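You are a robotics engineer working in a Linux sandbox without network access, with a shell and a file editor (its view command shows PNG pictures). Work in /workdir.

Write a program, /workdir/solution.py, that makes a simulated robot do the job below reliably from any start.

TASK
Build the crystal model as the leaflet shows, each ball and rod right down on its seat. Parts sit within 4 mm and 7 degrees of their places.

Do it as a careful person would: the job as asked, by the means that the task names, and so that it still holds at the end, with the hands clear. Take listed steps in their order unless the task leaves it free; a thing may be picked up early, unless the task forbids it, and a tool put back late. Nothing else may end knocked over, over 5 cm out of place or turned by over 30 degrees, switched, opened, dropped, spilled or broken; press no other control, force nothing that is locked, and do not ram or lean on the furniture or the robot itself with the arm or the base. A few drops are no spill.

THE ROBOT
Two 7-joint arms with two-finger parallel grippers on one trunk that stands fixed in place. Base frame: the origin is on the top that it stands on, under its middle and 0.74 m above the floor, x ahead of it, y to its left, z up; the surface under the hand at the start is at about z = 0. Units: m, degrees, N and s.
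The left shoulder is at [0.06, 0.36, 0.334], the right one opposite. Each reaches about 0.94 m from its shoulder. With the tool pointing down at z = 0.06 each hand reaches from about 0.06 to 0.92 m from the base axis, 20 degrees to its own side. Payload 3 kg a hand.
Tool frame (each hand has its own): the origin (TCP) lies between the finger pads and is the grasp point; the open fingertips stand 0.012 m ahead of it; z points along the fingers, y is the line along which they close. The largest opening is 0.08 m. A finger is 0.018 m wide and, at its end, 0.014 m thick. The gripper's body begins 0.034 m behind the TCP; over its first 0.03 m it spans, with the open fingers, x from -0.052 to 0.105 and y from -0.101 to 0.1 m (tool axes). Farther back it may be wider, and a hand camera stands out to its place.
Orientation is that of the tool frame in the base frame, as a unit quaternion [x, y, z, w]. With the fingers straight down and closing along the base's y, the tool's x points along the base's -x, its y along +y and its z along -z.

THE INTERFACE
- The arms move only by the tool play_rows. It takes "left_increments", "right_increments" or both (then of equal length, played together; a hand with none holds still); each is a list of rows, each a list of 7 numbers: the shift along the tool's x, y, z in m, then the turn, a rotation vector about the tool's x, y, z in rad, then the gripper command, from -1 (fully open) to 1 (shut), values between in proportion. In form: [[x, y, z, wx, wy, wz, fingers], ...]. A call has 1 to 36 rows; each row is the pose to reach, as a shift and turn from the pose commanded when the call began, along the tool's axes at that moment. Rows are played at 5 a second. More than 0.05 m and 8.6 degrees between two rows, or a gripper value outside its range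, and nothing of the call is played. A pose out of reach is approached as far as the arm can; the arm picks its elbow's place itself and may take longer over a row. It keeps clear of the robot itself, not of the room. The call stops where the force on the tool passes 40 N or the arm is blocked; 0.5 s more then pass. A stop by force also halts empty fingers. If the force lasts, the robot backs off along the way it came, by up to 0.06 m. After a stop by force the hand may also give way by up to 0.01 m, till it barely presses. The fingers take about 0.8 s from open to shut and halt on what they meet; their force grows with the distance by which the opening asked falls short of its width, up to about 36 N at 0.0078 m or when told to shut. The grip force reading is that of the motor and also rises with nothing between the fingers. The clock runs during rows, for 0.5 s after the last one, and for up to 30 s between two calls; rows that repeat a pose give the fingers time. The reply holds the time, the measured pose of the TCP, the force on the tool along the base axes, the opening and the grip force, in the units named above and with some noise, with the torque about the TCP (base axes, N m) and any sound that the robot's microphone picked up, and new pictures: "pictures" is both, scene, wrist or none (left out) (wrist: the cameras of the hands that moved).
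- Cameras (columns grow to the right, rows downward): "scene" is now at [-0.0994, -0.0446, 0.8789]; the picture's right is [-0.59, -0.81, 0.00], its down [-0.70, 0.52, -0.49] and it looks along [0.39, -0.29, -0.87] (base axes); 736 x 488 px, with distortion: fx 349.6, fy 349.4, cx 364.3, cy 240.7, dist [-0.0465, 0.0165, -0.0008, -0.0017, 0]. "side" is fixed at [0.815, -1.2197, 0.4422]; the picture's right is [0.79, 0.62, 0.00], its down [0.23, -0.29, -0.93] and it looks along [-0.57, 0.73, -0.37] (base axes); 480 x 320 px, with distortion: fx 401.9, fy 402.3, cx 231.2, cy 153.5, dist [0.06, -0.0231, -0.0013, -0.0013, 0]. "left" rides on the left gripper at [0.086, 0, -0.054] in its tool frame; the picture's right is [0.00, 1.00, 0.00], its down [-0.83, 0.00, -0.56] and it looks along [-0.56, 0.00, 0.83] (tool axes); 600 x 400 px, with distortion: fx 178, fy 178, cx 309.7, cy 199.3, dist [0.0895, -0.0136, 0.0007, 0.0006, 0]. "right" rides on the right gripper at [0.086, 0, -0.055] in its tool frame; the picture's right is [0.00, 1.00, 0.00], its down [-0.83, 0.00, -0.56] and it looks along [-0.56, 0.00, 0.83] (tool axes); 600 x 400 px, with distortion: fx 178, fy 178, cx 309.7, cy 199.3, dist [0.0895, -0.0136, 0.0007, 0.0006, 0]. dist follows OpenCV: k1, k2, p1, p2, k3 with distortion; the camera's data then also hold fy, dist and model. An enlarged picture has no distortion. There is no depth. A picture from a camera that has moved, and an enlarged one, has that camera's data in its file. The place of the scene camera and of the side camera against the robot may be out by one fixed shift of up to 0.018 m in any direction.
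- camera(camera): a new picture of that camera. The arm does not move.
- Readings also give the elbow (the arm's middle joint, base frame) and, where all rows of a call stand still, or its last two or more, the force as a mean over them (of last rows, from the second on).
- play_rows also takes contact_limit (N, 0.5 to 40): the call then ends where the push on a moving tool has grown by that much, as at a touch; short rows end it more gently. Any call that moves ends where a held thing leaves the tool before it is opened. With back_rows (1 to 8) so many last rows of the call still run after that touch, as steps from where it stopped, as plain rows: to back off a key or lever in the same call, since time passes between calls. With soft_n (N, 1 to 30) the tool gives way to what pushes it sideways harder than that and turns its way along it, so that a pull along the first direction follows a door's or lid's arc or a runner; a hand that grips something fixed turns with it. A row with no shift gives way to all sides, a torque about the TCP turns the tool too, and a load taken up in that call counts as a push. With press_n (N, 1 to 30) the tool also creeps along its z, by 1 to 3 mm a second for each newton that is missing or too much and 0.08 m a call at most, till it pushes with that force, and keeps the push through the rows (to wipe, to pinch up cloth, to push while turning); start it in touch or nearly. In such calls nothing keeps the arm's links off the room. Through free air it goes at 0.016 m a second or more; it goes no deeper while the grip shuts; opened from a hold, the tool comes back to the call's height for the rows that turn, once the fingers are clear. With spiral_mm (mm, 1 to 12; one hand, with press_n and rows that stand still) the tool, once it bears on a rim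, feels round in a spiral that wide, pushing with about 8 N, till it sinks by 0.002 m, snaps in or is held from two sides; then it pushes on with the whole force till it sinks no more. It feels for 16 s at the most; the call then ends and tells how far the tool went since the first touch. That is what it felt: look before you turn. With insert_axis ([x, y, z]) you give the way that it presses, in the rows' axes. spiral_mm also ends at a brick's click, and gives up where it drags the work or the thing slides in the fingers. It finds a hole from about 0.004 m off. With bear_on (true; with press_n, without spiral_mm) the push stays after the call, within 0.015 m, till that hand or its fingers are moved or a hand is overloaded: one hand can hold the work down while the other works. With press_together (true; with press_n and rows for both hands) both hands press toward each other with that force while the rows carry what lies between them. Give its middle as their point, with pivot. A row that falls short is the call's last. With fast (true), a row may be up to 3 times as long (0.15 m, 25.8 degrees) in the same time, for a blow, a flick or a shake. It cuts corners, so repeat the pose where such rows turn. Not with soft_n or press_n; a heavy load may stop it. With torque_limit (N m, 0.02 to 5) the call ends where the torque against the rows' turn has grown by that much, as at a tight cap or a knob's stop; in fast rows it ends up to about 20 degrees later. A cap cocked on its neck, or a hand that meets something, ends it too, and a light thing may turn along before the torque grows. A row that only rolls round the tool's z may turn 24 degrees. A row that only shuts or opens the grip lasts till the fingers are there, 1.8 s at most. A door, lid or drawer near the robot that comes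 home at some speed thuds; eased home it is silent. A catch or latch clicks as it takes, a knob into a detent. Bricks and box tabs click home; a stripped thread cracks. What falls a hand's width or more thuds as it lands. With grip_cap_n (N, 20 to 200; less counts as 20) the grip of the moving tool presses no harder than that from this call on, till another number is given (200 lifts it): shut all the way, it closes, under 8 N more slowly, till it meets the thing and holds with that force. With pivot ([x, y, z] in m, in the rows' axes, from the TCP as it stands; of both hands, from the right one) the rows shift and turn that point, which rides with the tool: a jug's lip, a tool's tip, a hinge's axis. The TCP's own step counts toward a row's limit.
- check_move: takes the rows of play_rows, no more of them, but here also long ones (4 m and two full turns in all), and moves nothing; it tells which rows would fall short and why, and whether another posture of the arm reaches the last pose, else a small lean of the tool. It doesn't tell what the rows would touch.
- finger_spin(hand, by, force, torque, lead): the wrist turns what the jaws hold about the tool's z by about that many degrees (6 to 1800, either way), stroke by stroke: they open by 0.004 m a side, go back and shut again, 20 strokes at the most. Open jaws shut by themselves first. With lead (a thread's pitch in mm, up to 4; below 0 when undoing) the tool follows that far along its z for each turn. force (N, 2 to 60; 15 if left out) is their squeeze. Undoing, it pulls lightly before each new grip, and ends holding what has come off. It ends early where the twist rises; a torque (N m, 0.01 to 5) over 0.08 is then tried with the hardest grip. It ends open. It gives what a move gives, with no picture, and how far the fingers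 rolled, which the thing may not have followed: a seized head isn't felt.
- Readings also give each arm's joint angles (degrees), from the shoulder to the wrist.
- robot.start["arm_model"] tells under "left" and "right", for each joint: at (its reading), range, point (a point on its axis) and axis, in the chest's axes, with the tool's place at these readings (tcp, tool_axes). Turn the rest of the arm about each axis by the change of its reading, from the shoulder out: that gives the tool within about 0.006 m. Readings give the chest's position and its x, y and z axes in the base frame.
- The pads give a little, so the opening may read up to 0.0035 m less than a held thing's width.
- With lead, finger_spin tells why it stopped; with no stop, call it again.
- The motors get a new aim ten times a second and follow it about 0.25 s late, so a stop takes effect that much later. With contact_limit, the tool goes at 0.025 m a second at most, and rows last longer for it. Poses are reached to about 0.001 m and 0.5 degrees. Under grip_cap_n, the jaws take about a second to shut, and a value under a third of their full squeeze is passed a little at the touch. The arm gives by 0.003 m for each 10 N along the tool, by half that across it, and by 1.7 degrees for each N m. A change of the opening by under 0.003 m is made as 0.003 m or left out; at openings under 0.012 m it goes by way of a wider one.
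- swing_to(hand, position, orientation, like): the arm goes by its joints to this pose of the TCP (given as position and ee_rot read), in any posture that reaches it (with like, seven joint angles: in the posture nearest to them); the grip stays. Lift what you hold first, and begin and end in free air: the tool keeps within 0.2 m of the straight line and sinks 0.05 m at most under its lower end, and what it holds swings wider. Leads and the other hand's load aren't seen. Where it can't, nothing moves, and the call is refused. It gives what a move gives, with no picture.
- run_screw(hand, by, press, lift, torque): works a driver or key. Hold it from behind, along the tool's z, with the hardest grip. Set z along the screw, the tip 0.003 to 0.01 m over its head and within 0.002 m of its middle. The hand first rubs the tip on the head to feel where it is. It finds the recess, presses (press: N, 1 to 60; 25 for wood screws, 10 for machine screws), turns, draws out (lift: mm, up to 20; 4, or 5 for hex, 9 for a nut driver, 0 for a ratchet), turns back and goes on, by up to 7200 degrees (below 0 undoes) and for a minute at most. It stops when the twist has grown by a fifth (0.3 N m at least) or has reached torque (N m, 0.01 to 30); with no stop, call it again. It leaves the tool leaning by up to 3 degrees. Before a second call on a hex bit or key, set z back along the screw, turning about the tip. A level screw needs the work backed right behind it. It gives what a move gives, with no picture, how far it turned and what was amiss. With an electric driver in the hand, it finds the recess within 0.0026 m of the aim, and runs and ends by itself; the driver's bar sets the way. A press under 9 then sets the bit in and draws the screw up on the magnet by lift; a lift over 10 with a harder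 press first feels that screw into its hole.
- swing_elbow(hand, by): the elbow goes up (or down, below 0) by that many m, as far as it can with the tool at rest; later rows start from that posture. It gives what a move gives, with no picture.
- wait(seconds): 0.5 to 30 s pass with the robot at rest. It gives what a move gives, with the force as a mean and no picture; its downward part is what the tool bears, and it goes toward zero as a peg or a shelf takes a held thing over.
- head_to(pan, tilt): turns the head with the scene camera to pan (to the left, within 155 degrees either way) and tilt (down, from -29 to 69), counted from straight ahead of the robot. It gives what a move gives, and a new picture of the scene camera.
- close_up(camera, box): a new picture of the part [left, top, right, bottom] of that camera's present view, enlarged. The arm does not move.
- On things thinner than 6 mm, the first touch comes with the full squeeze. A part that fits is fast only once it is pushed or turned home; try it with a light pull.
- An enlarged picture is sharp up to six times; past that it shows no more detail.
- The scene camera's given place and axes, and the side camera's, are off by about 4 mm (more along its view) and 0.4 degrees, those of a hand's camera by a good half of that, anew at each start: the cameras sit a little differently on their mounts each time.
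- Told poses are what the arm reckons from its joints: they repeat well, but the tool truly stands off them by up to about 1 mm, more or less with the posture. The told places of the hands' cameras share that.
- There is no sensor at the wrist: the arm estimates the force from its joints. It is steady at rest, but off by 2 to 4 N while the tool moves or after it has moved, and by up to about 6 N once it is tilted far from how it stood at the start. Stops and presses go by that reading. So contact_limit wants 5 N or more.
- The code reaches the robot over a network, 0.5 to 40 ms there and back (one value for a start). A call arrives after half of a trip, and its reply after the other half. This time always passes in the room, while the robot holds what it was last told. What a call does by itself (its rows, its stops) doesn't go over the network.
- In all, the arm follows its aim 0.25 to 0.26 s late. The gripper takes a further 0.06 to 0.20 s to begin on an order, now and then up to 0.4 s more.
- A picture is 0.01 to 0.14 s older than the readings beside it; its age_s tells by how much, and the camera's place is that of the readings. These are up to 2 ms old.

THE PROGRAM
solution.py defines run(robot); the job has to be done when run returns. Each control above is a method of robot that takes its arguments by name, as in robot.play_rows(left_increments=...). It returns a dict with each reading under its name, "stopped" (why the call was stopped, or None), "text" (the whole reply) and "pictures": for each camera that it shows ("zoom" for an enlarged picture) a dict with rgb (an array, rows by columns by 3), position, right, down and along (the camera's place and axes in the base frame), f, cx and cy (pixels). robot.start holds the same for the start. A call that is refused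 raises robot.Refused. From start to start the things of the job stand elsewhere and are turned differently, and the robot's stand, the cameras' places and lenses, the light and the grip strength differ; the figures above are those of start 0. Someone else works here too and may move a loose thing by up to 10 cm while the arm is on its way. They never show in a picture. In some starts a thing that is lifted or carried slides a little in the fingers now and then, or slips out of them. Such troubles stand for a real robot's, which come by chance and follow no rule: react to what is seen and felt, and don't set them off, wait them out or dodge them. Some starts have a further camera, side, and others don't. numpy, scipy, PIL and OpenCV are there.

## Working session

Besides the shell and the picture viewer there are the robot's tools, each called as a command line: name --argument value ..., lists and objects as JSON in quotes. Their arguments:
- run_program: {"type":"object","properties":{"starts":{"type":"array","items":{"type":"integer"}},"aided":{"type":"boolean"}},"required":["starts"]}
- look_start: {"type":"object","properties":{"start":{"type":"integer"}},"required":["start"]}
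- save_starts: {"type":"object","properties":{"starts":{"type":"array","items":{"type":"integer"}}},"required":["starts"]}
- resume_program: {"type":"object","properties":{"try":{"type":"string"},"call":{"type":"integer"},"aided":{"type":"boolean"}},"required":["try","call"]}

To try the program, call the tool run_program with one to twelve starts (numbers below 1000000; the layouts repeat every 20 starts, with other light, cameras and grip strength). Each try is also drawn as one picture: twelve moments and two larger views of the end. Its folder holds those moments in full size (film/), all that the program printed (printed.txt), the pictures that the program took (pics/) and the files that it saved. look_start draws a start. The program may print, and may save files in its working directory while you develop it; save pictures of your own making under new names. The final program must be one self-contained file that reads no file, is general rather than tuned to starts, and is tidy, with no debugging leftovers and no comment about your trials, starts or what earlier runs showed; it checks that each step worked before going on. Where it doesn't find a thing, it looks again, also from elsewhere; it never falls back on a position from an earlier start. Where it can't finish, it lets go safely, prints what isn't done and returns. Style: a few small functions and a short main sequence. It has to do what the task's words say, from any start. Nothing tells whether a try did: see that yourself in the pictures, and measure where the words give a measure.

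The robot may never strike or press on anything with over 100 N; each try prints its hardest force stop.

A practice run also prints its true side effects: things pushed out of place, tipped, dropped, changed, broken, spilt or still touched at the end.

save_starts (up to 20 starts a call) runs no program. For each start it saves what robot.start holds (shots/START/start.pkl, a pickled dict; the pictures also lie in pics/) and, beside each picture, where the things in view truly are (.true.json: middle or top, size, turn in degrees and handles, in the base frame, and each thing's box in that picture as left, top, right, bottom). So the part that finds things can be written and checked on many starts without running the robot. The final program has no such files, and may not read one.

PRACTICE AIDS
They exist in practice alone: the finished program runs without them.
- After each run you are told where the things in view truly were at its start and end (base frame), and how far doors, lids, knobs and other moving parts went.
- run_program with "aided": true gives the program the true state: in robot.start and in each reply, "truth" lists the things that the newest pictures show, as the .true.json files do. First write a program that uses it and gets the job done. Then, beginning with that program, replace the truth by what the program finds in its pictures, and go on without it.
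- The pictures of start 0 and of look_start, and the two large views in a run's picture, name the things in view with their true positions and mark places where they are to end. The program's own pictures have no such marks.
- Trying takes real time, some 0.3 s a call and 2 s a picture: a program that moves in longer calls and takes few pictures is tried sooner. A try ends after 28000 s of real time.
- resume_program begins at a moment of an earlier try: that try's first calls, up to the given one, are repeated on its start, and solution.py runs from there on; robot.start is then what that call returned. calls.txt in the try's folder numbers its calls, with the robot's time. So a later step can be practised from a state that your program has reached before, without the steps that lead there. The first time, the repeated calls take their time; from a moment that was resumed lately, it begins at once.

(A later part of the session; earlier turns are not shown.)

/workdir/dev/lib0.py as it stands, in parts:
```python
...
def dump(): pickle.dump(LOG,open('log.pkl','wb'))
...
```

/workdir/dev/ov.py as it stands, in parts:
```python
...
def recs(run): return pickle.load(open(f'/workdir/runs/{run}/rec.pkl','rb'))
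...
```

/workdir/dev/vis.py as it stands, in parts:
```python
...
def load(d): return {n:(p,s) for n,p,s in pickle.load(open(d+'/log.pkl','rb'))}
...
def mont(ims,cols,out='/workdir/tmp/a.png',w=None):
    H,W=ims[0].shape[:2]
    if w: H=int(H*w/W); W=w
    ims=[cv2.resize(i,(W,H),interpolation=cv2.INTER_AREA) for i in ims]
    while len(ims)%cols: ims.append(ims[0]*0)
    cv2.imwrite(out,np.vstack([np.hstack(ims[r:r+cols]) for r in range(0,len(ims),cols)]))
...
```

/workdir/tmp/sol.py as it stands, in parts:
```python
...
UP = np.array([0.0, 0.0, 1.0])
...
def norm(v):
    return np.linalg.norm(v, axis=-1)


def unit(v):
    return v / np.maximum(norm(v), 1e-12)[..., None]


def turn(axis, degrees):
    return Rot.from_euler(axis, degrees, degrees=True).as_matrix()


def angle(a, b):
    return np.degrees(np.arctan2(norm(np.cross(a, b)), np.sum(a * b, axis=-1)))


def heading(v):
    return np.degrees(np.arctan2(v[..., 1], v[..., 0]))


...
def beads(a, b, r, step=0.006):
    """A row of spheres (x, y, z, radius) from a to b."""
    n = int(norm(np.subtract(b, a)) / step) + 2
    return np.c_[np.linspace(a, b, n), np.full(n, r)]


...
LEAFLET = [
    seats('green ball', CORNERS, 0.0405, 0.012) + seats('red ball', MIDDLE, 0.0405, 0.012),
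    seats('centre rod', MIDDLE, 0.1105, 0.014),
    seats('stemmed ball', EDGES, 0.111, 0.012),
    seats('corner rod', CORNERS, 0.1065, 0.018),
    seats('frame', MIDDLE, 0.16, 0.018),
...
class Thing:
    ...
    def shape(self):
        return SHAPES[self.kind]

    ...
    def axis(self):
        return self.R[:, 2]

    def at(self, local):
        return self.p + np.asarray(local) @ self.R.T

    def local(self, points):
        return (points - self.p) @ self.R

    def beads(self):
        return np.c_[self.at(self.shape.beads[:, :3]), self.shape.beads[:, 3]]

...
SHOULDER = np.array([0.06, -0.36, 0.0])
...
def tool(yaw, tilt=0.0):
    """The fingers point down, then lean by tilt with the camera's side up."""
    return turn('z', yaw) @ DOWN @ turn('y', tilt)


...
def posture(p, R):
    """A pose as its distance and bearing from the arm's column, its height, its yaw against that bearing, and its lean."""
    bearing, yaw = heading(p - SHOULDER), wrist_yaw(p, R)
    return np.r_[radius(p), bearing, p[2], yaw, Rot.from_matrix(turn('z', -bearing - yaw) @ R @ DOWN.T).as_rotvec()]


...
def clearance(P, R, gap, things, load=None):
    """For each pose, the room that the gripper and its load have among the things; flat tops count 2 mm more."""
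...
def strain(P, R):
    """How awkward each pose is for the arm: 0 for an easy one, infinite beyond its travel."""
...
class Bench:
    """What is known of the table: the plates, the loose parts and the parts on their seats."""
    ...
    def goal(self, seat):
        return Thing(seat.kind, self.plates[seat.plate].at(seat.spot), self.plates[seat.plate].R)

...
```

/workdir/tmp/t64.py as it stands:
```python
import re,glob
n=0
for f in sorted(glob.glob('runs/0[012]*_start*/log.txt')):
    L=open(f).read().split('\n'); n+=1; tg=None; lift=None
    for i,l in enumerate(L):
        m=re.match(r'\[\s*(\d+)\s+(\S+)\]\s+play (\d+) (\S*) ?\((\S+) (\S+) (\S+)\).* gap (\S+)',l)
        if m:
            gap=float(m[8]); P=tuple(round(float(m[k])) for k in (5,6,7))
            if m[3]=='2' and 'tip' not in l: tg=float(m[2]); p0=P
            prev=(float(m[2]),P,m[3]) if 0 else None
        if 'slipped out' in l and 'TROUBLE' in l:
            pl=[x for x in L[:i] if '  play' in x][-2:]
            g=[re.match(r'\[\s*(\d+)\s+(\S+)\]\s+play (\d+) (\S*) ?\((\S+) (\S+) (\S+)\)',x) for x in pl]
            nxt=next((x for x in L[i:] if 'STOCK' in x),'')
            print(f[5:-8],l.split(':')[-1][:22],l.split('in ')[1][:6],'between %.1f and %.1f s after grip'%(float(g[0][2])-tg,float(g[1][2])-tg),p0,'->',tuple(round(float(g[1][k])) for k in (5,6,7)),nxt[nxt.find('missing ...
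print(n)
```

```bash
cd /workdir && python3 tmp/t64.py; cat tmp/t11.py; cat dev/ov.py; cat tmp/ed.py
```

```text
014_start6  the green ball slippe take : between 0.0 and 1.2 s after grip (370, -878, 33) -> (369, -878, 73) ]
014_start6  the stemmed ball slip take : between 0.0 and 1.7 s after grip (384, -139, 118) -> (385, -139, 158) ]
016_start6  the green ball slippe carry  between 2.0 and 3.9 s after grip (370, -878, 32) -> (411, -798, 101) missing {} built 3 ['green ball (375.6 -784.1 27.1) tilt 80 head 73 true-est (0.4 0.1 -0.1) tilt 80']
017_start11  the green ball slippe carry  between 1.9 and 3.0 s after grip (463, -885, 31) -> (463, -886, 158) missing {} built 18 []
017_start11  the green ball slippe carry  between 1.9 and 3.3 s after grip (463, -936, 32) -> (463, -936, 176) missing {'green ball': 3} built 17 []
017_start9  the stemmed ball slip carry  between 1.8 and 7.1 s after grip (370, -350, 105) -> (305, -567, 175) missing {} built 8 []
018_start0  the green ball slippe take : between 0.0 and 1.7 s after grip (310, -717, 33) -> (310, -716, 82) missing {} built 3 []
020_start25  the corner rod slippe carry  between 1.9 and 8.1 s after grip (265, -139, 117) -> (460, -528, 380) missing {'corner rod': 1} built 11 []
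020_start28  the stemmed ball slip take : between 0.0 and 1.3 s after grip (406, -368, 118) -> (406, -368, 160) missing {} built 7 []
020_start28  the corner rod slippe take : between 0.0 and 2.0 s after grip (286, -310, 117) -> (285, -310, 167) missing {} built 12 []
020_start33  the corner rod slippe carry  between 1.7 and 3.7 s after grip (278, -143, 118) -> (371, -215, 230) missing {'corner rod': 1} built 10 []
020_start37  the corner rod slippe carry  between 1.9 and 4.4 s after grip (257, -193, 116) -> (358, -254, 236) missing {'corner rod': 1} built 11 []
020_start38  the green ball slippe take : between 0.0 and 1.3 s after grip (431, -704, 33) -> (430, -704, 78) missing {} built 3 []
022_start43  the corner rod slippe carry  between 1.9 and 6.3 s after grip (282, -138, 118) -> (343, -320, 317) missing {} built 11 ['corner rod (389.5 -395.3 5.6) tilt 90 head 133 ']
022_start43  the green ball slippe take : between 0.0 and 1.5 s after grip (442, -662, 34) -> (441, -662, 78) missing {} built 18 []
022_start50  the red ball slipped  carry  between 1.9 and 4.5 s after grip (448, -825, 32) -> (431, -757, 232) missing {} built 17 []
022_start50  the green ball slippe carry  between 1.9 and 5.9 s after grip (448, -931, 32) -> (432, -730, 178) missing {} built 19 []
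022_start50  the green ball slippe carry  between 1.7 and 3.4 s after grip (434, -750, 32) -> (435, -750, 212) missing {} built 19 []
022_start51  the corner rod slippe take : between 0.0 and 1.7 s after grip (312, -189, 119) -> (312, -189, 168) missing {} built 10 []
022_start51  the corner rod slippe take : between 0.0 and 1.7 s after grip (315, -369, 117) -> (315, -369, 168) missing {} built 13 []
023_start108  the centre rod slippe carry  between 1.9 and 8.2 s after grip (344, -278, 124) -> (338, -524, 208) missing {} built 5 []
023_start108  the stemmed ball slip carry  between 2.0 and 11.9 s after grip (405, -247, 117) -> (264, -522, 166) missing {'stemmed ball': 1} built 6 ['stemmed ball (406.8 -295.3 113.5) tilt 22 head -171 ']
023_start109  the green ball slippe carry  between 2.0 and 10.7 s after grip (383, -877, 31) -> (236, -431, 97) missing {} built 0 []
023_start109  the stemmed ball slip carry  between 1.8 and 8.8 s after grip (377, -129, 118) -> (372, -492, 166) missing {'stemmed ball': 1} built 9 []
023_start110  the stemmed ball slip carry  between 2.0 and 7.0 s after grip (416, -314, 117) -> (326, -478, 166) missing {} built 7 ['stemmed ball (300.9 -429.6 19.5) tilt 81 head -168 ']
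023_start111  the centre rod slippe carry  between 1.7 and 10.0 s after grip (373, -279, 122) -> (312, -565, 207) missing {} built 5 []
023_start111  the stemmed ball slip carry  between 1.7 and 7.3 s after grip (435, -366, 116) -> (314, -495, 164) missing {'red ball': -1, 'stemmed ball': 1} built 7 ['red ball (289.7 -535.5 38.1) tilt 79 head -55 ']
023_start112  the green ball slippe carry  between 1.9 and 8.4 s after grip (375, -722, 31) -> (436, -398, 98) missing {} built 3 ['green ball (260.5 -627.0 19.1) tilt 84 head 98 ', 'stemmed ball (367.6 -128.0 42.5) tilt 67 head -88 ']
023_start112  the stemmed ball slip carry  between 1.7 and 8.0 s after grip (384, -200, 121) -> (372, -412, 168) missing {} built 7 ['green ball (259.4 -627.5 17.5) tilt 87 head 108 ', 'stemmed ball (367.4 -127.8 42.0) tilt 67 head -88 ']
023_start112  the corner rod slippe carry  between 1.9 and 10.4 s after grip (264, -139, 117) -> (302, -425, 205) missing {} built 10 ['green ball (260.3 -627.4 18.3) tilt 85 head 112 ']
023_start112  the green ball slippe carry  between 1.7 and 10.2 s after grip (429, -722, 32) -> (329, -563, 238) missing {} built 16 ['green ball (258.9 -627.2 16.0) tilt 82 head 107 ']
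023_start113  the green ball slippe carry  between 1.9 and 3.5 s after grip (356, -779, 32) -> (360, -760, 127) missing {} built 0 ['green ball (376.1 -777.7 26.5) tilt 62 head -6 ']
023_start113  the stemmed ball slip carry  between 1.9 and 6.6 s after grip (404, -257, 120) -> (363, -433, 167) missing {} built 7 ['green ball (375.8 -777.0 26.9) tilt 61 head -5 ', 'stemmed ball (406.3 -420.4 40.2) tilt 82 head 68 ']
023_start114  the centre rod slippe carry  between 1.9 and 8.9 s after grip (326, -279, 124) -> (329, -549, 208) missing {'corner rod': 1} built 5 ['centre rod (249.4 -290.7 38.2) tilt 64 head -27 ']
023_start115  the green ball slippe carry  between 1.9 and 9.0 s after grip (366, -714, 32) -> (358, -416, 100) missing {} built 3 ['green ball (422.2 -678.8 26.0) tilt 35 head 171 ']
023_start115  the stemmed ball slip carry  between 1.9 and 10.1 s after grip (385, -321, 118) -> (210, -469, 164) missing {'stemmed ball': 1} built 6 ['green ball (422.4 -679.0 26.2) tilt 36 head 170 ', 'stemmed ball (282.2 -365.5 34.5) tilt 81
023_start115  the stemmed ball slip take : between 0.0 and 1.3 s after grip (360, -103, 102) -> (360, -102, 146) missing {} built 7 ['green ball (422.8 -679.0 25.8) tilt 38 head 175 ', 'stemmed ball (282.4 -365.0 33.8) tilt 81 head 45 ', 'stem
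023_start116  the green ball slippe carry  between 2.0 and 7.2 s after grip (389, -656, 32) -> (242, -444, 100) missing {'stemmed ball': 1} built 0 ['green ball (275.3 -374.7 20.4) tilt 62 head -6 ']
023_start116  the stemmed ball slip carry  between 1.9 and 10.9 s after grip (387, -213, 118) -> (300, -580, 164) missing {'stemmed ball': 1} built 8 ['green ball (275.8 -373.2 18.3) tilt 62 head -8 ']
023_start116  the corner rod slippe carry  between 1.8 and 8.4 s after grip (268, -202, 116) -> (376, -443, 206) missing {} built 12 ['green ball (275.9 -373.0 21.2) tilt 61 head -9 ', 'corner rod (353.7 -361.6 30.8) tilt 90 head -72 ']
023_start116  the frame slipped out carry  between 1.8 and 9.2 s after grip (360, -782, 27) -> (372, -511, 223) missing {} built 14 ['green ball (275.8 -373.1 21.7) tilt 63 head -9 ']
023_start117  the centre rod slippe carry  between 1.7 and 8.5 s after grip (317, -226, 124) -> (329, -499, 209) missing {} built 5 ['stemmed ball (386.2 -333.9 114.2) tilt 15 head 107 ', 'centre rod (345.3 -372.4 30.0) tilt 93 head -98 ']
023_start117  the stemmed ball slip carry  between 1.7 and 9.5 s after grip (388, -332, 117) -> (460, -531, 380) missing {'stemmed ball': 1} built 6 []
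023_start118  the green ball slippe carry  between 1.9 and 9.2 s after grip (435, -813, 34) -> (332, -467, 101) missing {} built 0 []
023_start118  the red ball slipped  take : between 0.0 and 1.6 s after grip (437, -866, 28) -> (437, -865, 79) missing {} built 2 []
023_start118  the stemmed ball slip take : between 0.0 and 1.4 s after grip (422, -193, 118) -> (422, -193, 156) missing {} built 9 []
023_start118  the stemmed ball slip carry  between 1.7 and 9.2 s after grip (422, -193, 119) -> (468, -542, 168) missing {'stemmed ball': 1} built 9 []
023_start119  the stemmed ball slip carry  between 1.9 and 11.1 s after grip (335, -259, 117) -> (194, -514, 163) missing {} built 7 ['stemmed ball (348.6 -381.1 17.3) tilt 108 head -77 ']
70
import sys; sys.path.insert(0,'dev')
from vis import *
SC={**pickle.load(open('tmp/sc0.pkl','rb')),**pickle.load(open('tmp/sc1.pkl','rb'))}
def bench_of(k):
    T=[Thing(*x) for x in SC[k]]; b=Bench(None)
    b.plates={t.kind:t for t in T if t.shape.box is not None}; b.loose=[t for t in T if t.shape.box is None]; return b
if __name__=='__main__':
  for k in map(int,sys.argv[1:]):
    b=bench_of(k)
    for step in LEAFLET[:4]:
        for n,seat in enumerate(sorted(step,key=lambda s:radius(b.goal(s).p))):
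            g=b.goal(seat); part=min([t for t in b.loose if t.kind==seat.kind],key=lambda t:norm(t.p-g.p)); b.loose.remove(part)
            if n<2 and radius(g.p)<0.25:
                line=f'{k} {seat.kind} r={radius(g.p):.3f}'
                for rolls in ((0,),(-20,-10,0,10,20)):
                    C=[(yaw,tilt,roll) for yaw in range(-180,180,5) for tilt in range(-64,72,4) for roll in rolls]
                    dep=0.003 if seat.kind!='green ball' else 0.008
                    P=[(g.at([0,0,g.shape.hold])-dep*R[:,2],R) for R in (tool(y,t)@turn('x',r) for y,t,r in C)]
                    w=np.array([radius(p-WRIST*R[:,2]) for p,R in P]); yr=np.array([posture(*p)[2] for p in P])
                    for wl in (0.262,0.25):
                        I=np.where((w>wl)&(yr>-98)&(yr<178))[0]
                        room=np.concatenate([np.min([clearance([(P[i][0]+l*UP,P[i][1]) for i in J],OPENING[seat.kind],b.things) for l in (0,.02,.05)],axis=0) for J in np.array_split(I,len(I)//300+1)])
                        i=I[room.argmax()]; line+=f' | {room.max()*1e3:.0f}mm n={np.sum(room>.004)} y{yr[i]:.0f} t{C[i][1]} r{C[i][2]} w{w[i]:.3f}'
                print(line,flush=True)
            b.built[seat]=g
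# usage: ov.py RUN COLS WIDTH idx... [-g gain] : overlay of fits (after) on their views
import sys; sys.path.insert(0,'/workdir/dev')
from vis import *
def recs(run): return pickle.load(open(f'/workdir/runs/{run}/rec.pkl','rb'))
import os
def zooms(run): return sorted(glob.glob(f'/workdir/runs/{run}/pics/*_zoom.png'),key=lambda f:int(os.path.basename(f).split('_')[0]))
def views_of(run,r):
    out=[]
    for meta,fingers,mount in r['views']:
        f=zooms(run)[meta['k']] if 'k' in meta else zooms(run)[[int(l.split()[0]) for l in open(f'/workdir/runs/{run}/calls.txt') if 'close_up' in l].index(meta['call'])]
        rgb=cv2.imread(f)[...,::-1].copy()
        v=View(dict(meta,rgb=rgb),mount,fingers); v.rgb=rgb; out.append(v)
    return out
def scene_of(r,after=True):
    scene=[Thing(*x) for x in r['scene']]
    things=[scene[t] if isinstance(t,int) else Thing(*t) for t in r['things']]
    if after:
        for t,a in zip(things,r['after']): t.p,t.R=a[1],a[2]
    return things,scene
if __name__=='__main__':
    a=sys.argv[1:]; gain=1; raw='-r' in a
    if raw: a.remove('-r')
    if '-g' in a: i=a.index('-g'); gain=float(a[i+1]); del a[i:i+2]
    run,cols,w=a[0],int(a[1]),int(a[2]); R=recs(run); ims=[]
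    for s in a[3:]:
        i,_,sel=s.partition(':'); r=R[int(i)]; things,scene=scene_of(r); V=views_of(run,r)
        if sel: V=[V[int(k)] for k in sel.split(',')]
        for v in V:
            im=draw(v,[] if raw else (things or [t for t in scene if t.kind!='leaflet']),scene,gain=gain)
            cv2.putText(im,f"#{i} {r['who']}",(8,30),0,1,(0,255,255),2); ims.append(im)
    mont(ims,cols,w=w)
def sub(p,a,b):
    p='/workdir/src/'+p; s=open(p).read(); assert s.count(a)==1,(p,a,s.count(a)); open(p,'w').write(s.replace(a,b))
def cut(p,a,z,b):
    p='/workdir/src/'+p; s=open(p).read(); i=s.index(a); j=s.index(z,i) if z else len(s); open(p,'w').write(s[:i]+b+s[j:])
```

```bash
cd /workdir && cat dev/vis.py | head -40; cat > tmp/t80.py <<'E'
# collect stuck scenes
import sys; sys.path.insert(0,'/workdir/dev')
from ov import *
out={}
for s in range(108,120):
    R=recs(f'023_start{s}'); 
    for i,r in enumerate(R):
        if r['who']=='stock':
            sc=[Thing(*x) for x in r['scene']]; pl={t.kind:t for t in sc if t.shape.box is not None}
            parts=[t for t in sc if t.shape.box is None]
            b=Bench(None,pl); seated=[t for t in parts if any(s_.kind==t.kind and norm(b.goal(s_).p-t.p)<1e-4 for st in LEAFLET for s_ in st)]
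            stray=[t for t in parts if t.kind!='frame' and t.axis[2]<.98 and np.abs(pl['tray'].local(t.p)[:2]).max()>.14]
            key=(s,len(seated),len(stray))
            if stray and key not in out:
                out[key]=r['scene']; print(key,i,[f'{t.kind} {(t.p*1e3).round()} t{angle(t.axis,UP):.0f} h{heading(t.axis):.0f}' for t in stray])
pickle.dump(out,open('tmp/stuck.pkl','wb'))
E
python3 tmp/t80.py
```

```text
import sys,pickle,glob,time,numpy as np,cv2,json
np.set_printoptions(precision=4,suppress=True,linewidth=170)
src=''.join(open(f).read() for f in sorted(glob.glob('/workdir/src/*.py')))
import os
if open('/workdir/tmp/sol.py').read()!=src: open(f'/workdir/tmp/sol.{os.getpid()}','w').write(src); os.rename(f'/workdir/tmp/sol.{os.getpid()}','/workdir/tmp/sol.py')
sys.path.insert(0,'/workdir/tmp')
from sol import *
def load(d): return {n:(p,s) for n,p,s in pickle.load(open(d+'/log.pkl','rb'))}
def mkview(p,s,mount=np.zeros(6)):
    R=Rot.from_quat(s['right_ee_rot']).as_matrix(); P=np.array(s['right_position'])
    v=View(p,mount,[P+block(*b)@R.T for b in hand_boxes(s['right_finger_gap'])[:5]]); v.rgb=p['rgb']; return v
def draw(v,things,scene=None,sc=2,gain=1,color=(255,0,255),im=None):
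    if im is None: im=cv2.resize(np.clip((v.root**2)[...,::-1]*gain,0,255).astype('u1'),None,fx=sc,fy=sc,interpolation=cv2.INTER_CUBIC)
    seen=v.cover(things if scene is None else scene)
    for t in things:
        for q in v.project(outline(v,t,seen)[:,:3])[0]: cv2.circle(im,tuple(np.round(((q+.5)*sc-.5)*16).astype(int)),12,color,-1,cv2.LINE_AA,4)
    return im
def mont(ims,cols,out='/workdir/tmp/a.png',w=None):
    H,W=ims[0].shape[:2]
    if w: H=int(H*w/W); W=w
    ims=[cv2.resize(i,(W,H),interpolation=cv2.INTER_AREA) for i in ims]
    while len(ims)%cols: ims.append(ims[0]*0)
    cv2.imwrite(out,np.vstack([np.hstack(ims[r:r+cols]) for r in range(0,len(ims),cols)]))
def truth(k,name=None):
    T=pickle.load(open(f'/workdir/sv/{k}/log.pkl','rb'))[0][2]['truth']
    return [t for t in T if name is None or name in t['name']]
(108, 6, 1) 84 ['stemmed ball [ 407. -295.  114.] t22 h-171']
(108, 7, 1) 103 ['stemmed ball [ 400. -201.  114.] t33 h-121']
(108, 9, 1) 143 ['red ball [ 334. -527.   26.] t69 h-61']
(110, 7, 1) 94 ['stemmed ball [ 301. -430.   19.] t81 h-168']
(110, 9, 1) 124 ['stemmed ball [ 300. -430.   19.] t79 h-168']
(111, 7, 1) 98 ['red ball [ 290. -535.   38.] t79 h-55']
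(111, 9, 1) 131 ['red ball [ 290. -535.   38.] t76 h-54']
(112, 0, 2) 2 ['green ball [ 343. -609.   20.] t65 h-87', 'stemmed ball [ 368. -128.   42.] t71 h-87']
(112, 3, 2) 56 ['green ball [ 260. -627.   19.] t84 h98', 'stemmed ball [ 368. -128.   43.] t67 h-88']
(112, 7, 2) 114 ['green ball [ 259. -628.   18.] t87 h108', 'stemmed ball [ 367. -128.   42.] t67 h-88']
(112, 10, 1) 162 ['green ball [ 260. -627.   18.] t85 h112']
(112, 16, 1) 259 ['green ball [ 259. -627.   16.] t82 h107']
(112, 19, 1) 390 ['green ball [ 147. -659.   20.] t61 h-64']
(113, 7, 1) 99 ['stemmed ball [ 406. -420.   40.] t82 h68']
(113, 9, 1) 130 ['stemmed ball [ 406. -421.   40.] t82 h68']
(114, 5, 1) 67 ['centre rod [ 249. -291.   38.] t64 h-27']
(115, 6, 1) 86 ['stemmed ball [ 282. -365.   35.] t81 h45']
(115, 7, 2) 113 ['stemmed ball [ 282. -365.   34.] t81 h45', 'stemmed ball [ 348. -133.   40.] t67 h-99']
(115, 9, 1) 145 ['stemmed ball [ 282. -365.   35.] t82 h44']
(116, 0, 1) 3 ['stemmed ball [379. -22.  16.] t84 h84']
(116, 0, 2) 9 ['green ball [ 275. -374.   22.] t62 h-11', 'stemmed ball [378. -22.  17.] t86 h84']
(116, 8, 1) 117 ['green ball [ 276. -373.   18.] t62 h-8']
(116, 8, 2) 118 ['green ball [ 276. -373.   18.] t61 h-8', 'stemmed ball [378. -22.  18.] t84 h85']
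(116, 12, 2) 187 ['green ball [ 276. -373.   21.] t61 h-9', 'corner rod [ 354. -362.   31.] t90 h-72']
(116, 14, 1) 220 ['green ball [ 276. -373.   22.] t63 h-9']
(116, 19, 1) 282 ['green ball [ 276. -374.   20.] t61 h-7']
(117, 5, 2) 66 ['stemmed ball [ 386. -334.  114.] t15 h107', 'centre rod [ 345. -372.   30.] t93 h-98']
(119, 7, 1) 119 ['stemmed ball [ 349. -381.   17.] t108 h-77']
(119, 9, 1) 149 ['stemmed ball [ 348. -381.   18.] t94 h-81']
```

```bash
cd /workdir && cat > tmp/pv.py <<'E'
import sys; sys.path.insert(0,'/workdir/dev')
from ov import *
def d(x): return x and f'{x.kind} {(x.p*1e3).round()} t{angle(x.axis,UP):.0f} h{heading(x.axis):.0f}'
def plan_view(things,extra=(),label=''):
    im=np.full((480,880,3),255,'u1'); P=lambda p:(int((p[1]+.88)*1000),int((p[0]-.06)*1000))
    for t in things:
        if t.shape.box is not None and t.kind!='leaflet': cv2.polylines(im,[np.array([P(q) for q in t.at(t.shape.marks[0][0])])],True,(0,0,0),1)
        if t.kind=='leaflet': cv2.polylines(im,[np.array([P(q) for q in t.at(t.shape.marks[0][0])])],True,(0,128,255),1); continue
        for q in t.beads():
            if q[3]>0: cv2.circle(im,P(q),int(q[3]*1000),(0,0,255) if t in extra else (0,140,0) if q[2]<.07 else (200,0,0),2 if t in extra else 1)
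    cv2.circle(im,P(SHOULDER),80,(128,128,128),1); cv2.putText(im,label,(10,30),0,1,(0,0,0),2)
    return im
def bench_from(scene):
    sc=[Thing(*x) for x in scene]; b=Bench(None,{t.kind:t for t in sc if t.shape.box is not None})
    for t in sc:
        if t.shape.box is None:
            seat=[s for st in LEAFLET for s in st if s.kind==t.kind and norm(b.goal(s).p-t.p)<1e-4]
            if seat: b.built[seat[0]]=t
            else: b.loose.append(t)
    b.filled=set(b.built); return b
def strays(b): return [t for t in b.loose if t.kind!='frame' and t.axis[2]<.9 and np.abs(b.plates['tray'].local(t.p)[:2]).max()>.14]
STUCK=pickle.load(open('/workdir/tmp/stuck.pkl','rb'))
KEYS=[(110,7,1),(111,7,1),(112,19,1),(113,7,1),(114,5,1),(115,6,1),(116,0,2),(119,7,1),(116,19,1)]
if __name__=='__main__':
    mont([plan_view(b.things,strays(b),str(k)) for k in KEYS for b in [bench_from(STUCK[k])]],3,w=600)
E
python3 tmp/pv.py
```

```text
(no output)
```

View /workdir/tmp/a.png

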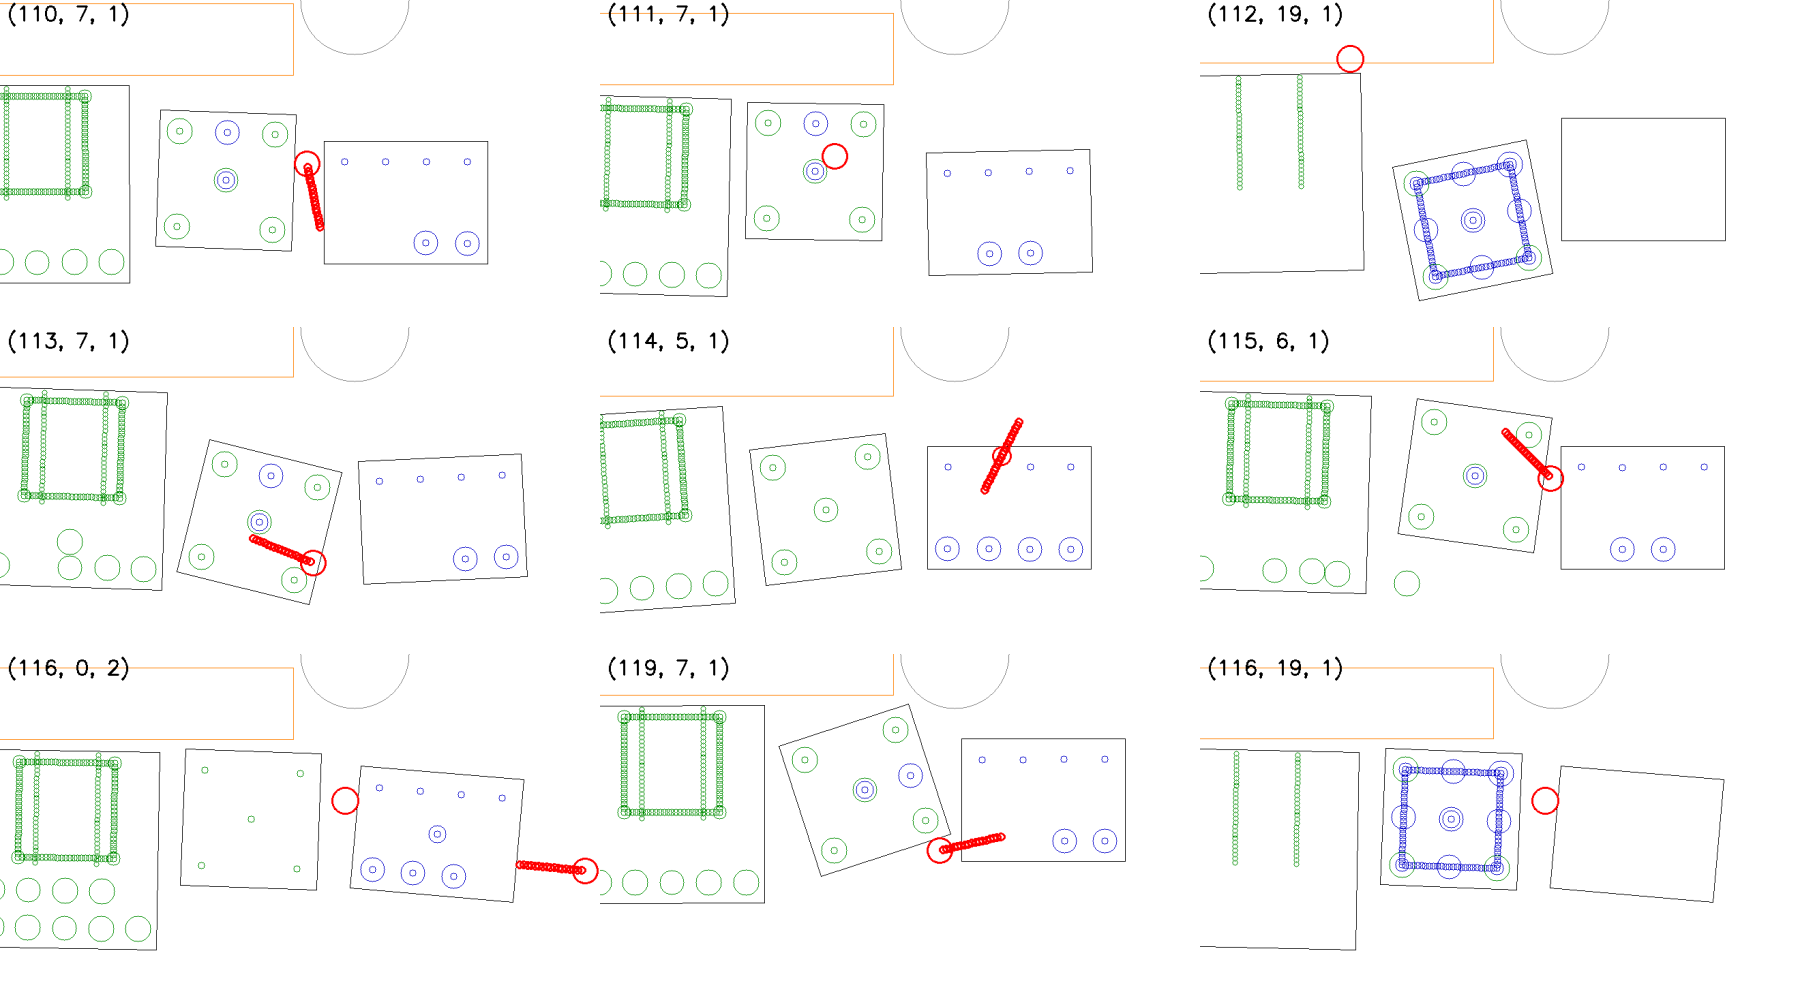

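```bash
cd /workdir && cat > tmp/t81.py <<'E'
import sys; sys.path.insert(0,'/workdir/tmp')
from pv import *
def cands(part):
    out=[]
    if part.shape.radius:
        R=np.array([tool(y,t)@turn('x',r) for y in range(0,360,10) for t in range(-60,75,10) for r in (-30,-20,-10,0,10,20,30)])
        for pad in (0.003,0.009): out.append(('ball%d'%(pad*1e3),part.p-pad*R[:,2],R,2*part.shape.radius+0.007))
    if part.shape.stems:
        side=unit(np.cross(part.axis,UP)); R=[]
        for s in (1,-1):
            for a in range(-30,31,10):
                y=Rot.from_rotvec(part.axis*np.radians(a)).apply(s*side); z=unit(-UP+y*y[2]); B=np.c_[np.cross(y,z),y,z]
                R+=[B@turn('y',t) for t in range(-70,75,7)]
        R=np.array(R)
        for lo,hi in part.shape.stems:
            for z in np.arange(lo-0.006,hi+0.007,0.012):
                for pad in (0.004,0.0095): out.append(('shaft%d/%d'%(z*1e3,pad*1e3),part.at([0,0,z])-pad*R[:,2],R,0.018))
    return out
def best(part,things):
    res=[]
    for name,P,R,gap in cands(part):
        ok=strain(P,R)<np.inf
        if not ok.any(): continue
        P,R=P[ok],R[ok]; oth=[t for t in things if t is not part]
        f=np.min([clearance(P+z*UP,R,gap,oth) for z in (0,.02,.05)],axis=0)
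        own=np.min([clearance(P+z*UP,R,gap+.006,[part]) for z in (0.006,.012,.02,.03)],axis=0)
        f[own<.001]=-1; i=f.argmax(); res.append((f[i],name,int((f>.002).sum()),P[i],R[i],gap))
    return sorted(res,key=lambda r:-r[0])
if __name__=='__main__':
  for k in KEYS+[(110,9,1),(113,9,1),(115,9,1),(119,9,1),(116,8,1),(116,14,1)]:
    b=bench_from(STUCK[k]); part=strays(b)[0]
    if k[0]==116: part=[t for t in strays(b) if t.kind=='green ball'][0]
    if k[0]==111: part.kind='stemmed ball'
    t0=time.time(); res=best(part,b.things)
    print(k,d(part),[(round(r[0]*1e3,1),r[1],r[2]) for r in res[:3]],f'{time.time()-t0:.1f}s')
    if res:
        f,_,_,P,R,gap=res[0]; lim=[(round(1e3*min(clearance((P+z*UP)[None],R[None],gap,[t])[0] for z in (0,.02,.05)),1),t.kind) for t in b.things if t is not part]
        print('     ',np.round(posture(P,R),2),sorted(lim)[:3])
E
python3 tmp/t81.py
```

```text
(110, 7, 1) stemmed ball [ 301. -430.   19.] t81 h-168 [(np.float64(2.0), 'ball3', 0), (np.float64(2.0), 'shaft-83/9', 0), (np.float64(2.0), 'shaft-71/9', 0)] 2.1s
      [  0.25 -16.08   0.02  -2.15  -0.17   0.35  -0.  ] [(np.float64(2.0), 'base'), (np.float64(2.0), 'rack'), (np.float64(2.3), 'centre rod')]
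(111, 7, 1) stemmed ball [ 290. -535.   38.] t79 h-55 [(np.float64(2.0), 'shaft-95/9', 0), (np.float64(-1.3), 'shaft-95/4', 0), (np.float64(-2.4), 'shaft-83/9', 0)] 2.3s
      [  0.2  -28.87   0.03 -32.48  -0.35   0.23   0.  ] [(np.float64(2.0), 'base'), (np.float64(3.8), 'green ball'), (np.float64(5.6), 'rack')]
(112, 19, 1) green ball [ 147. -659.   20.] t61 h-64 [(np.float64(2.0), 'ball3', 0), (np.float64(2.0), 'ball9', 0)] 1.3s
      [  0.31 -73.56   0.02  76.24   0.16  -0.53   0.  ] [(np.float64(2.0), 'leaflet'), (np.float64(4.7), 'base'), (np.float64(4.7), 'centre rod')]
(113, 7, 1) stemmed ball [ 406. -420.   40.] t82 h68 [(np.float64(11.1), 'ball9', 99), (np.float64(8.2), 'ball3', 50), (np.float64(4.4), 'shaft-59/9', 4)] 2.6s
      [  0.35  -9.35   0.05 -44.21  -0.33  -0.36   0.  ] [(np.float64(11.1), 'base'), (np.float64(11.7), 'green ball'), (np.float64(16.5), 'centre rod')]
(114, 5, 1) centre rod [ 249. -291.   38.] t64 h-27 [(np.float64(0.8), 'shaft55/4', 0), (np.float64(0.7), 'shaft55/9', 0), (np.float64(-3.1), 'shaft19/9', 0)] 1.9s
      [  0.24  11.08   0.07 -16.63   0.48   0.45   0.  ] [(np.float64(0.8), 'stemmed ball'), (np.float64(4.3), 'corner rod'), (np.float64(9.5), 'stemmed ball')]
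(115, 6, 1) stemmed ball [ 282. -365.   35.] t81 h45 [(np.float64(6.3), 'ball3', 1), (np.float64(4.7), 'ball9', 6), (np.float64(-0.3), 'shaft-35/9', 0)] 1.4s
      [  0.22  -1.15   0.04 -88.85  -0.35  -0.    -0.  ] [(np.float64(6.3), 'rack'), (np.float64(6.6), 'base'), (np.float64(7.4), 'corner rod')]
(116, 0, 2) green ball [ 275. -374.   22.] t62 h-11 [(np.float64(4.2), 'ball9', 5), (np.float64(3.2), 'ball3', 2)] 1.2s
      [ 0.22 -4.43  0.03 74.43  0.35  0.    0.  ] [(np.float64(4.2), 'base'), (np.float64(6.8), 'corner rod'), (np.float64(7.7), 'rack')]
(119, 7, 1) stemmed ball [ 349. -381.   17.] t108 h-77 [(np.float64(15.4), 'shaft-95/9', 30), (np.float64(12.8), 'shaft-83/9', 29), (np.float64(11.0), 'shaft-95/4', 30)] 2.5s
      [ 0.28 13.69  0.06 91.63  0.17 -0.12  0.  ] [(np.float64(15.4), 'rack'), (np.float64(16.1), 'corner rod'), (np.float64(26.3), 'stemmed ball')]
(116, 19, 1) green ball [ 276. -374.   20.] t61 h-7 [(np.float64(2.0), 'ball3', 0), (np.float64(2.0), 'ball9', 0)] 1.6s
      [ 0.21 -3.53  0.02 46.22 -0.16  0.53  0.  ] [(np.float64(2.0), 'rack'), (np.float64(2.5), 'green ball'), (np.float64(4.0), 'base')]
(110, 9, 1) stemmed ball [ 300. -430.   19.] t79 h-168 [(np.float64(1.4), 'shaft-59/9', 0), (np.float64(1.0), 'shaft-71/9', 0), (np.float64(-0.9), 'shaft-47/9', 0)] 2.0s
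      [  0.3  -10.82   0.02  23.87  -0.17   0.12   0.  ] [(np.float64(1.4), 'green ball'), (np.float64(1.9), 'stemmed ball'), (np.float64(2.0), 'rack')]
(113, 9, 1) stemmed ball [ 406. -421.   40.] t82 h68 [(np.float64(8.4), 'ball9', 18), (np.float64(5.4), 'ball3', 4), (np.float64(-8.0), 'shaft-59/9', 0)] 3.1s
      [ 0.35 -9.55  0.05 -6.89 -0.33  0.36  0.  ] [(np.float64(8.4), 'stemmed ball'), (np.float64(8.5), 'green ball'), (np.float64(12.0), 'base')]
(115, 9, 1) stemmed ball [ 282. -365.   35.] t82 h44 [(np.float64(-5.0), 'ball3', 0), (np.float64(-5.0), 'ball9', 0), (np.float64(-13.4), 'shaft-23/9', 0)] 1.6s
      [ 0.22 -1.16  0.04 25.41 -0.38  0.9  -0.  ] [(np.float64(-5.0), 'corner rod'), (np.float64(-5.0), 'corner rod'), (np.float64(-4.9), 'stemmed ball')]
(119, 9, 1) stemmed ball [ 348. -381.   18.] t94 h-81 [(np.float64(2.5), 'ball9', 4), (np.float64(2.0), 'ball3', 0), (np.float64(2.0), 'shaft-95/4', 0)] 2.4s
      [ 0.29 -4.81  0.03 33.04  0.35  0.18 -0.  ] [(np.float64(2.5), 'rack'), (np.float64(3.5), 'base'), (np.float64(3.5), 'centre rod')]
(116, 8, 1) green ball [ 276. -373.   18.] t62 h-8 [(np.float64(-1.5), 'ball3', 0), (np.float64(-1.9), 'ball9', 0)] 1.2s
      [  0.22  -3.24   0.02 -86.76  -0.35  -0.    -0.  ] [(np.float64(-1.5), 'stemmed ball'), (np.float64(-0.6), 'base'), (np.float64(-0.6), 'centre rod')]
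(116, 14, 1) green ball [ 276. -373.   22.] t63 h-9 [(np.float64(3.1), 'ball9', 2), (np.float64(2.0), 'ball3', 0)] 1.4s
      [ 0.21 -3.56  0.03 73.56 -0.    0.7   0.  ] [(np.float64(3.1), 'rack'), (np.float64(14.8), 'base'), (np.float64(15.2), 'corner rod')]
```

```bash
cd /workdir && python3 dev/sum.py 023 112 | cut -c1-330 | tail -42; grep -n "laid down" -B8 -A6 runs/023_start112/log.txt | cut -c1-220 | head -60
```

```text
   ?#8 ?#13 ?#19 ?#25 gr gr re 
   [ 144  202.6] SABOTAGE row 5 of 20
   [ 145  209.1] TROUBLE in carry : the green ball slipped out of the fingers
   #56 S {} built 3 ['green ball (260.5 -627.0 19.1) tilt 84 head 98 ', 'stemmed ball (367.6 -128.0 42.5) tilt 67 head -88 ']
   [ 177  256.2] #57 SECOND green ball (260.2 -627.1 17.8) tilt 92 head -71
   [ 186  270.3] #58 SECOND stemmed ball (367.1 -128.3 40.7) tilt 67 head -88
   gr gr ce st 
   [ 318  423.2] SABOTAGE row 3 of 19
   [ 319  429.5] TROUBLE in carry : the stemmed ball slipped out of the fingers
   #114 S {} built 7 ['green ball (259.4 -627.5 17.5) tilt 87 head 108 ', 'stemmed ball (367.4 -127.8 42.0) tilt 67 head -88 ']
   [ 353  480.3] #115 SECOND green ball (259.8 -627.1 17.8) tilt 87 head 108
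   [ 362  494.4] #116 SECOND stemmed ball (367.1 -128.3 40.9) tilt 68 head -88
   st st st 
   [ 466  601.2] SABOTAGE row 0 of 30
   [ 467  609.7] TROUBLE in carry : the corner rod slipped out of the fingers
   #162 S {} built 10 ['green ball (260.3 -627.4 18.3) tilt 85 head 112 ']
   [ 499  653.3] #163 SECOND green ball (259.9 -626.9 17.5) tilt 92 head -73
   ?#173 ?#180 co co ?#211 co ?#228 co fr gr 
   [ 713  918.4] SABOTAGE row 2 of 30
   [ 714  926.9] TROUBLE in carry : the green ball slipped out of the fingers
   #259 S {} built 16 ['green ball (258.9 -627.2 16.0) tilt 82 head 107 ']
   [ 746  966.0] #260 SECOND green ball (260.0 -627.0 17.8) tilt 87 head 108
   gr re gr ?#300 ?#305 ?#311 ?#317 ?#322 
   [ 851 1091.8] (14.9) TROUBLE in put : the green ball has swung in the fingers
   ?#327 ?#332 ?#338 ?#344 ?#350 ?#356 ?#362 ?#368 ?#374 ?#380 ?#386 
   [ 928 1140.2] (11.4,11.5,10.9,11.0,10.7) TROUBLE in put : the green ball did not go onto its seat
   #390 S {} built 19 ['green ball (147.0 -659.3 20.4) tilt 61 head -64 ']
   [ 964 1184.0] #391 SECOND green ball (145.6 -659.6 18.4) tilt 57 head -58
   [ 964 1184.0] TROUBLE in take : no green ball was found that can be picked up
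   #392 S {} built 19 ['green ball (146.0 -659.8 18.4) tilt 58 head -62 ']
   [ 996 1233.7] #393 SECOND green ball (145.8 -659.8 18.7) tilt 58 head -58
   [ 996 1233.7] TROUBLE in take : no green ball was found that can be picked up
   #394 S {} built 19 ['green ball (145.9 -659.9 18.2) tilt 57 head -63 ']
   [1028 1283.2] #395 SECOND green ball (145.7 -659.7 18.8) tilt 58 head -58
   [1028 1283.2] TROUBLE in take : no green ball was found that can be picked up
   #396 S {} built 19 ['green ball (145.7 -660.3 17.6) tilt 58 head -62 ']
   [1060 1333.3] #397 SECOND green ball (145.7 -659.6 18.5) tilt 58 head -57
   [1060 1333.3] TROUBLE in take : no green ball was found that can be picked up
   #398 S {} built 19 ['green ball (145.3 -660.2 17.4) tilt 58 head -60 ']
   [1092 1383.8] #399 SECOND green ball (145.7 -659.5 18.0) tilt 58 head -59
   [1092 1383.8] TROUBLE in take : no green ball was found that can be picked up
   [1095 1394.2] END cpu 324
```

```bash
cd /workdir && awk -F'[][]' '{split($2,a," "); if (a[1]>=815 && a[1]<=935) print}' runs/023_start112/log.txt | grep -v "check" | cut -c1-190 | awk 'NR<=42 || NR>150' | head -90
```

```text
[ 815 1052.9] #294 spot_load green ball share 0.83 d (0.2 0.1 -0.1) rot [-0.1  1.5 -0. ] tilt 1.3 
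[ 815 1052.9] #295 spot_load green ball share 0.80 d (0.2 0.1 -0.1) rot [-0.   1.4 -0. ] tilt 1.2 
[ 815 1052.9]   short 0.7
[ 816 1054.1]   play 2  (438.9 -399.1 187.2) err (-0.1 0.0 -0.1) F [1.8, -0.8, 0.6] gap 0.0496 q [-36 -16  32 159  19  35 -81] elb [ 0.07 -0.31  0.66]  
[ 817 1055.8]   play 6  (438.2 -398.0 247.0) err (-0.7 1.1 -0.2) F [3.5, 0.4, 0.0] gap 0.0496 q [-34 -26  28 156  20  48 -81] elb [ 0.02 -0.29  0.65]  
[ 818 1055.8] #296 put green ball share 1.00 d (0.4 -0.2 -0.6) rot [-0.1  0.2  0. ] tilt 0.2 
[ 818 1055.8] PUT green ball 19 cpu 1.2 posture [ 0.38 -5.74  0.25 65.74 -0.   -0.05 -0.  ]
[ 821 1066.4]   play 33  (261.6 -633.4 74.4) err (0.3 -1.0 0.8) F [3.0, 0.5, 1.4] gap 0.0496 q [-83  21  23 138   4  65  18] elb [ 0.11 -0.54  0.6 ]  
[ 822 1066.4] #297 spot_part green ball share 0.71 d (0.2 -0.5 0.0) rot [0.1 0.  0. ] tilt 87.4 
[ 823 1067.6]   play 3  (261.2 -632.8 48.8) err (-0.3 0.1 0.2) F [4.0, -0.4, 2.5] gap 0.0496 q [-82  25  22 136   3  62  19] elb [ 0.12 -0.56  0.59]  
[ 824 1069.5]   play 7 10 (261.9 -633.1 23.8) err (0.4 -0.2 0.2) F [2.7, -1.2, 2.1] gap 0.0496 q [-83  30  22 135   1  60  20] elb [ 0.12 -0.58  0.57]  
[ 825 1070.6]   play 2  (261.9 -633.1 23.7) err (0.0 0.0 -0.1) F [2.5, -1.2, 2.5] gap 0.0356 q [-83  30  22 135   1  60  20] elb [ 0.12 -0.58  0.57]  
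[ 826 1072.3]   play 6  (261.3 -632.9 73.5) err (-0.6 0.2 -0.2) tip (-0.6 0.2 -0.2) F [3.1, -0.1, -0.2] gap 0.0356 q [-83  22  23 137   4  66  18] elb [ 0.11 -0.54  0.6 ]  
[ 826 1072.3] TOOK green ball cpu 3.5 posture [  0.34 -53.59   0.07 -26.61  -0.06   0.77  -0.  ] load (0.1 -0.0 8.3) tilt -48 roll 7
[ 827 1072.3] #298 spot_load green ball share 0.90 d (0.1 -0.4 0.1) rot [-0.  -0.6 -0. ] tilt 92.0 
[ 827 1072.3] #299 spot_load green ball share 0.91 d (0.1 -0.4 0.1) rot [-0.  -0.6 -0.1] tilt 92.0 
[ 828 1072.3] #300 SEARCH green ball
[ 829 1072.3] #301 spot_load green ball share 0.90 d (0.0 0.0 -0.1) rot [ 0.7  0.1 -0.7] tilt 91.8 
[ 829 1072.3] #302 spot_load green ball share 0.90 d (0.0 0.0 -0.1) rot [ 0.7  0.2 -0.7] tilt 91.8 
[ 831 1080.5]   play 32  (462.6 -539.3 237.0) err (0.3 0.4 0.7) tip (0.4 0.4 0.7) F [2.1, -0.4, 1.1] gap 0.0356 q [ -43   -5    3  144   58   62 -123] elb [ 0.1  -0.39  0.66]  
[ 832 1080.5] #303 spot_load green ball share 0.81 d (-1.1 1.0 -0.5) rot [ 0.2  0.5 -0.2] tilt 0.7 
[ 832 1080.5] #304 spot_load green ball share 0.78 d (-1.0 1.0 -0.5) rot [ 0.2  0.4 -0.2] tilt 0.7 
[ 833 1080.5] #305 SEARCH green ball
[ 834 1080.5] #306 spot_load green ball share 0.92 d (0.3 0.1 -0.3) rot [ 0.1 -0.  -0. ] tilt 2.5 
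[ 834 1080.5] #307 spot_load green ball share 0.90 d (0.3 0.1 -0.4) rot [ 0.1 -0.  -0. ] tilt 2.5 
[ 836 1080.5] #308 spot_seat base share 0.68 d (0.5 0.1 0.2) rot [0. 0. 0.] tilt 0.0 
[ 837 1084.3]   play 9 14 (462.8 -541.0 206.1) err (-0.1 0.0 -0.6) tip (-0.2 -0.0 -0.6) F [1.3, -0.1, 1.5] gap 0.0356 q [ -43    0    2  144   61   61 -128] elb [ 0.12 -0.41  0.65]  
[ 838 1084.3] #309 spot_load green ball share 0.97 d (0.3 -0.1 -0.1) rot [ 0.  -0.1 -0. ] tilt 0.1 
[ 838 1084.3] #310 spot_load green ball share 0.92 d (0.3 -0.1 -0.1) rot [ 0. -0. -0.] tilt 0.1 
[ 839 1084.3] #311 SEARCH green ball
[ 840 1084.3] #312 spot_load green ball share 0.89 d (0.1 0.1 -0.2) rot [ 0.1 -1.4 -0.3] tilt 3.0 
[ 840 1084.3] #313 spot_load green ball share 0.91 d (0.1 0.1 -0.3) rot [0.  1.6 0.1] tilt 0.1 
[ 842 1084.3] #314 spot_seat base share 0.66 d (-0.2 -0.3 -0.3) rot [0.  0.  0.1] tilt 0.0 
[ 843 1087.0]   play 3 14 (462.7 -541.1 197.8) err (-0.2 -0.1 0.2) tip (-0.2 -0.0 0.2) F [2.1, 0.2, 0.9] gap 0.0356 q [ -43    1    2  144   62   61 -129] elb [ 0.13 -0.42  0.65]  
[ 844 1089.0]   play 9 12 (463.1 -541.5 184.7) err (0.2 -0.5 10.1) tip (0.1 -0.5 10.1) F [2.3, -0.8, 1.8] gap 0.0356 q [ -42    3    2  144   62   60 -131] elb [ 0.14 -0.42  0.64] stopped in
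[ 845 1089.0] #315 spot_load green ball share 0.64 d (-0.0 0.2 -0.2) rot [ 0. -0.  0.] tilt 0.1 
[ 845 1089.0] #316 spot_load green ball share 0.63 d (-0.0 0.2 -0.2) rot [-0. -0.  0.] tilt 0.1 
[ 846 1089.0] #317 SEARCH green ball
[ 847 1089.0] #318 spot_load green ball share 0.59 d (0.3 0.0 -0.4) rot [ 0.6 -2.3 -1.3] tilt 29.9 
[ 847 1089.0] #319 spot_load green ball share 0.56 d (0.3 0.0 -0.4) rot [ 1.  -2.  -1.2] tilt 29.9 
[ 847 1089.0]   short 14.9
[ 848 1091.8]   play 6  (462.5 -540.3 219.1) err (-0.4 0.7 -0.5) tip (-0.5 0.6 -0.5) F [0.4, -0.4, -1.2] gap 0.0355 q [ -42   -2    2  144   60   62 -126] elb [ 0.11 -0.41  0.65]  
```

```bash
cd /workdir && awk -F'[][]' '{split($2,a," "); if (a[1]>=926 && a[1]<=937) print}' runs/023_start112/log.txt | cut -c1-200; python3 dev/ov.py 023_start112 3 500 298 309 315 318 327 340 -g 1.2
```

```text
[ 926 1137.4]   play 3 14 (466.2 -539.5 196.8) err (0.6 -0.4 -0.6) tip (0.5 -0.4 -0.6) F [2.3, 0.1, 1.6] gap 0.0355 q [ -40    5   -2  139   58   68 -132] elb [ 0.14 -0.43  0.64]  
[ 927 1138.7]   play 9 12 (466.8 -540.2 195.1) err (1.2 -1.1 20.7) tip (1.1 -1.1 20.7) F [2.2, 0.2, 1.7] gap 0.0355 q [ -40    6   -2  139   58   68 -132] elb [ 0.14 -0.43  0.64] stopped in row 4 (rig
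[ 927 1138.7]   short 10.7
[ 928 1140.2]   play 5  (464.8 -538.4 219.4) err (-0.8 0.7 -0.0) tip (-0.9 0.7 -0.0) F [2.4, 0.0, 0.5] gap 0.0355 q [ -40    2   -2  140   56   70 -130] elb [ 0.13 -0.42  0.65]  
[ 928 1140.2] TROUBLE in put : the green ball did not go onto its seat
[ 930 1141.7]   play 5  (464.3 -538.5 279.6) err (-0.5 -0.1 0.2) tip (-0.5 -0.1 0.2) F [2.9, 0.7, -0.2] gap 0.0355 q [ -40   -5   -3  139   54   75 -123] elb [ 0.1  -0.4   0.66]  
[ 932 1145.9]   play 34  (371.2 -699.4 178.5) err (87.9 78.0 104.3) tip (90.1 69.4 101.1) F [2.0, 0.8, 0.7] gap 0.0 q [-45  -3  -1 152  42  18 -66] elb [ 0.11 -0.41  0.65] stopped in row 19 (right han
[ 933 1147.2]   play 2  (371.3 -699.4 178.6) err (0.1 0.0 0.1) F [2.1, 0.6, 0.7] gap 0.024 q [-45  -3  -1 152  42  18 -66] elb [ 0.11 -0.41  0.65]  
[ 935 1148.9]   play 6  (371.3 -699.3 238.5) err (0.0 0.1 -0.1) F [0.9, 0.7, -1.3] gap 0.024 q [-48 -12  -1 152  30  27 -54] elb [ 0.07 -0.37  0.66]  
[ 937 1152.5]   play 15  (414.7 -931.0 384.0) err (-0.7 -0.1 -0.2) F [2.0, 0.3, 0.1] gap 0.024 q [-51  28  -5  70 -10  90 -54] elb [ 0.19 -0.54  0.57]  
```

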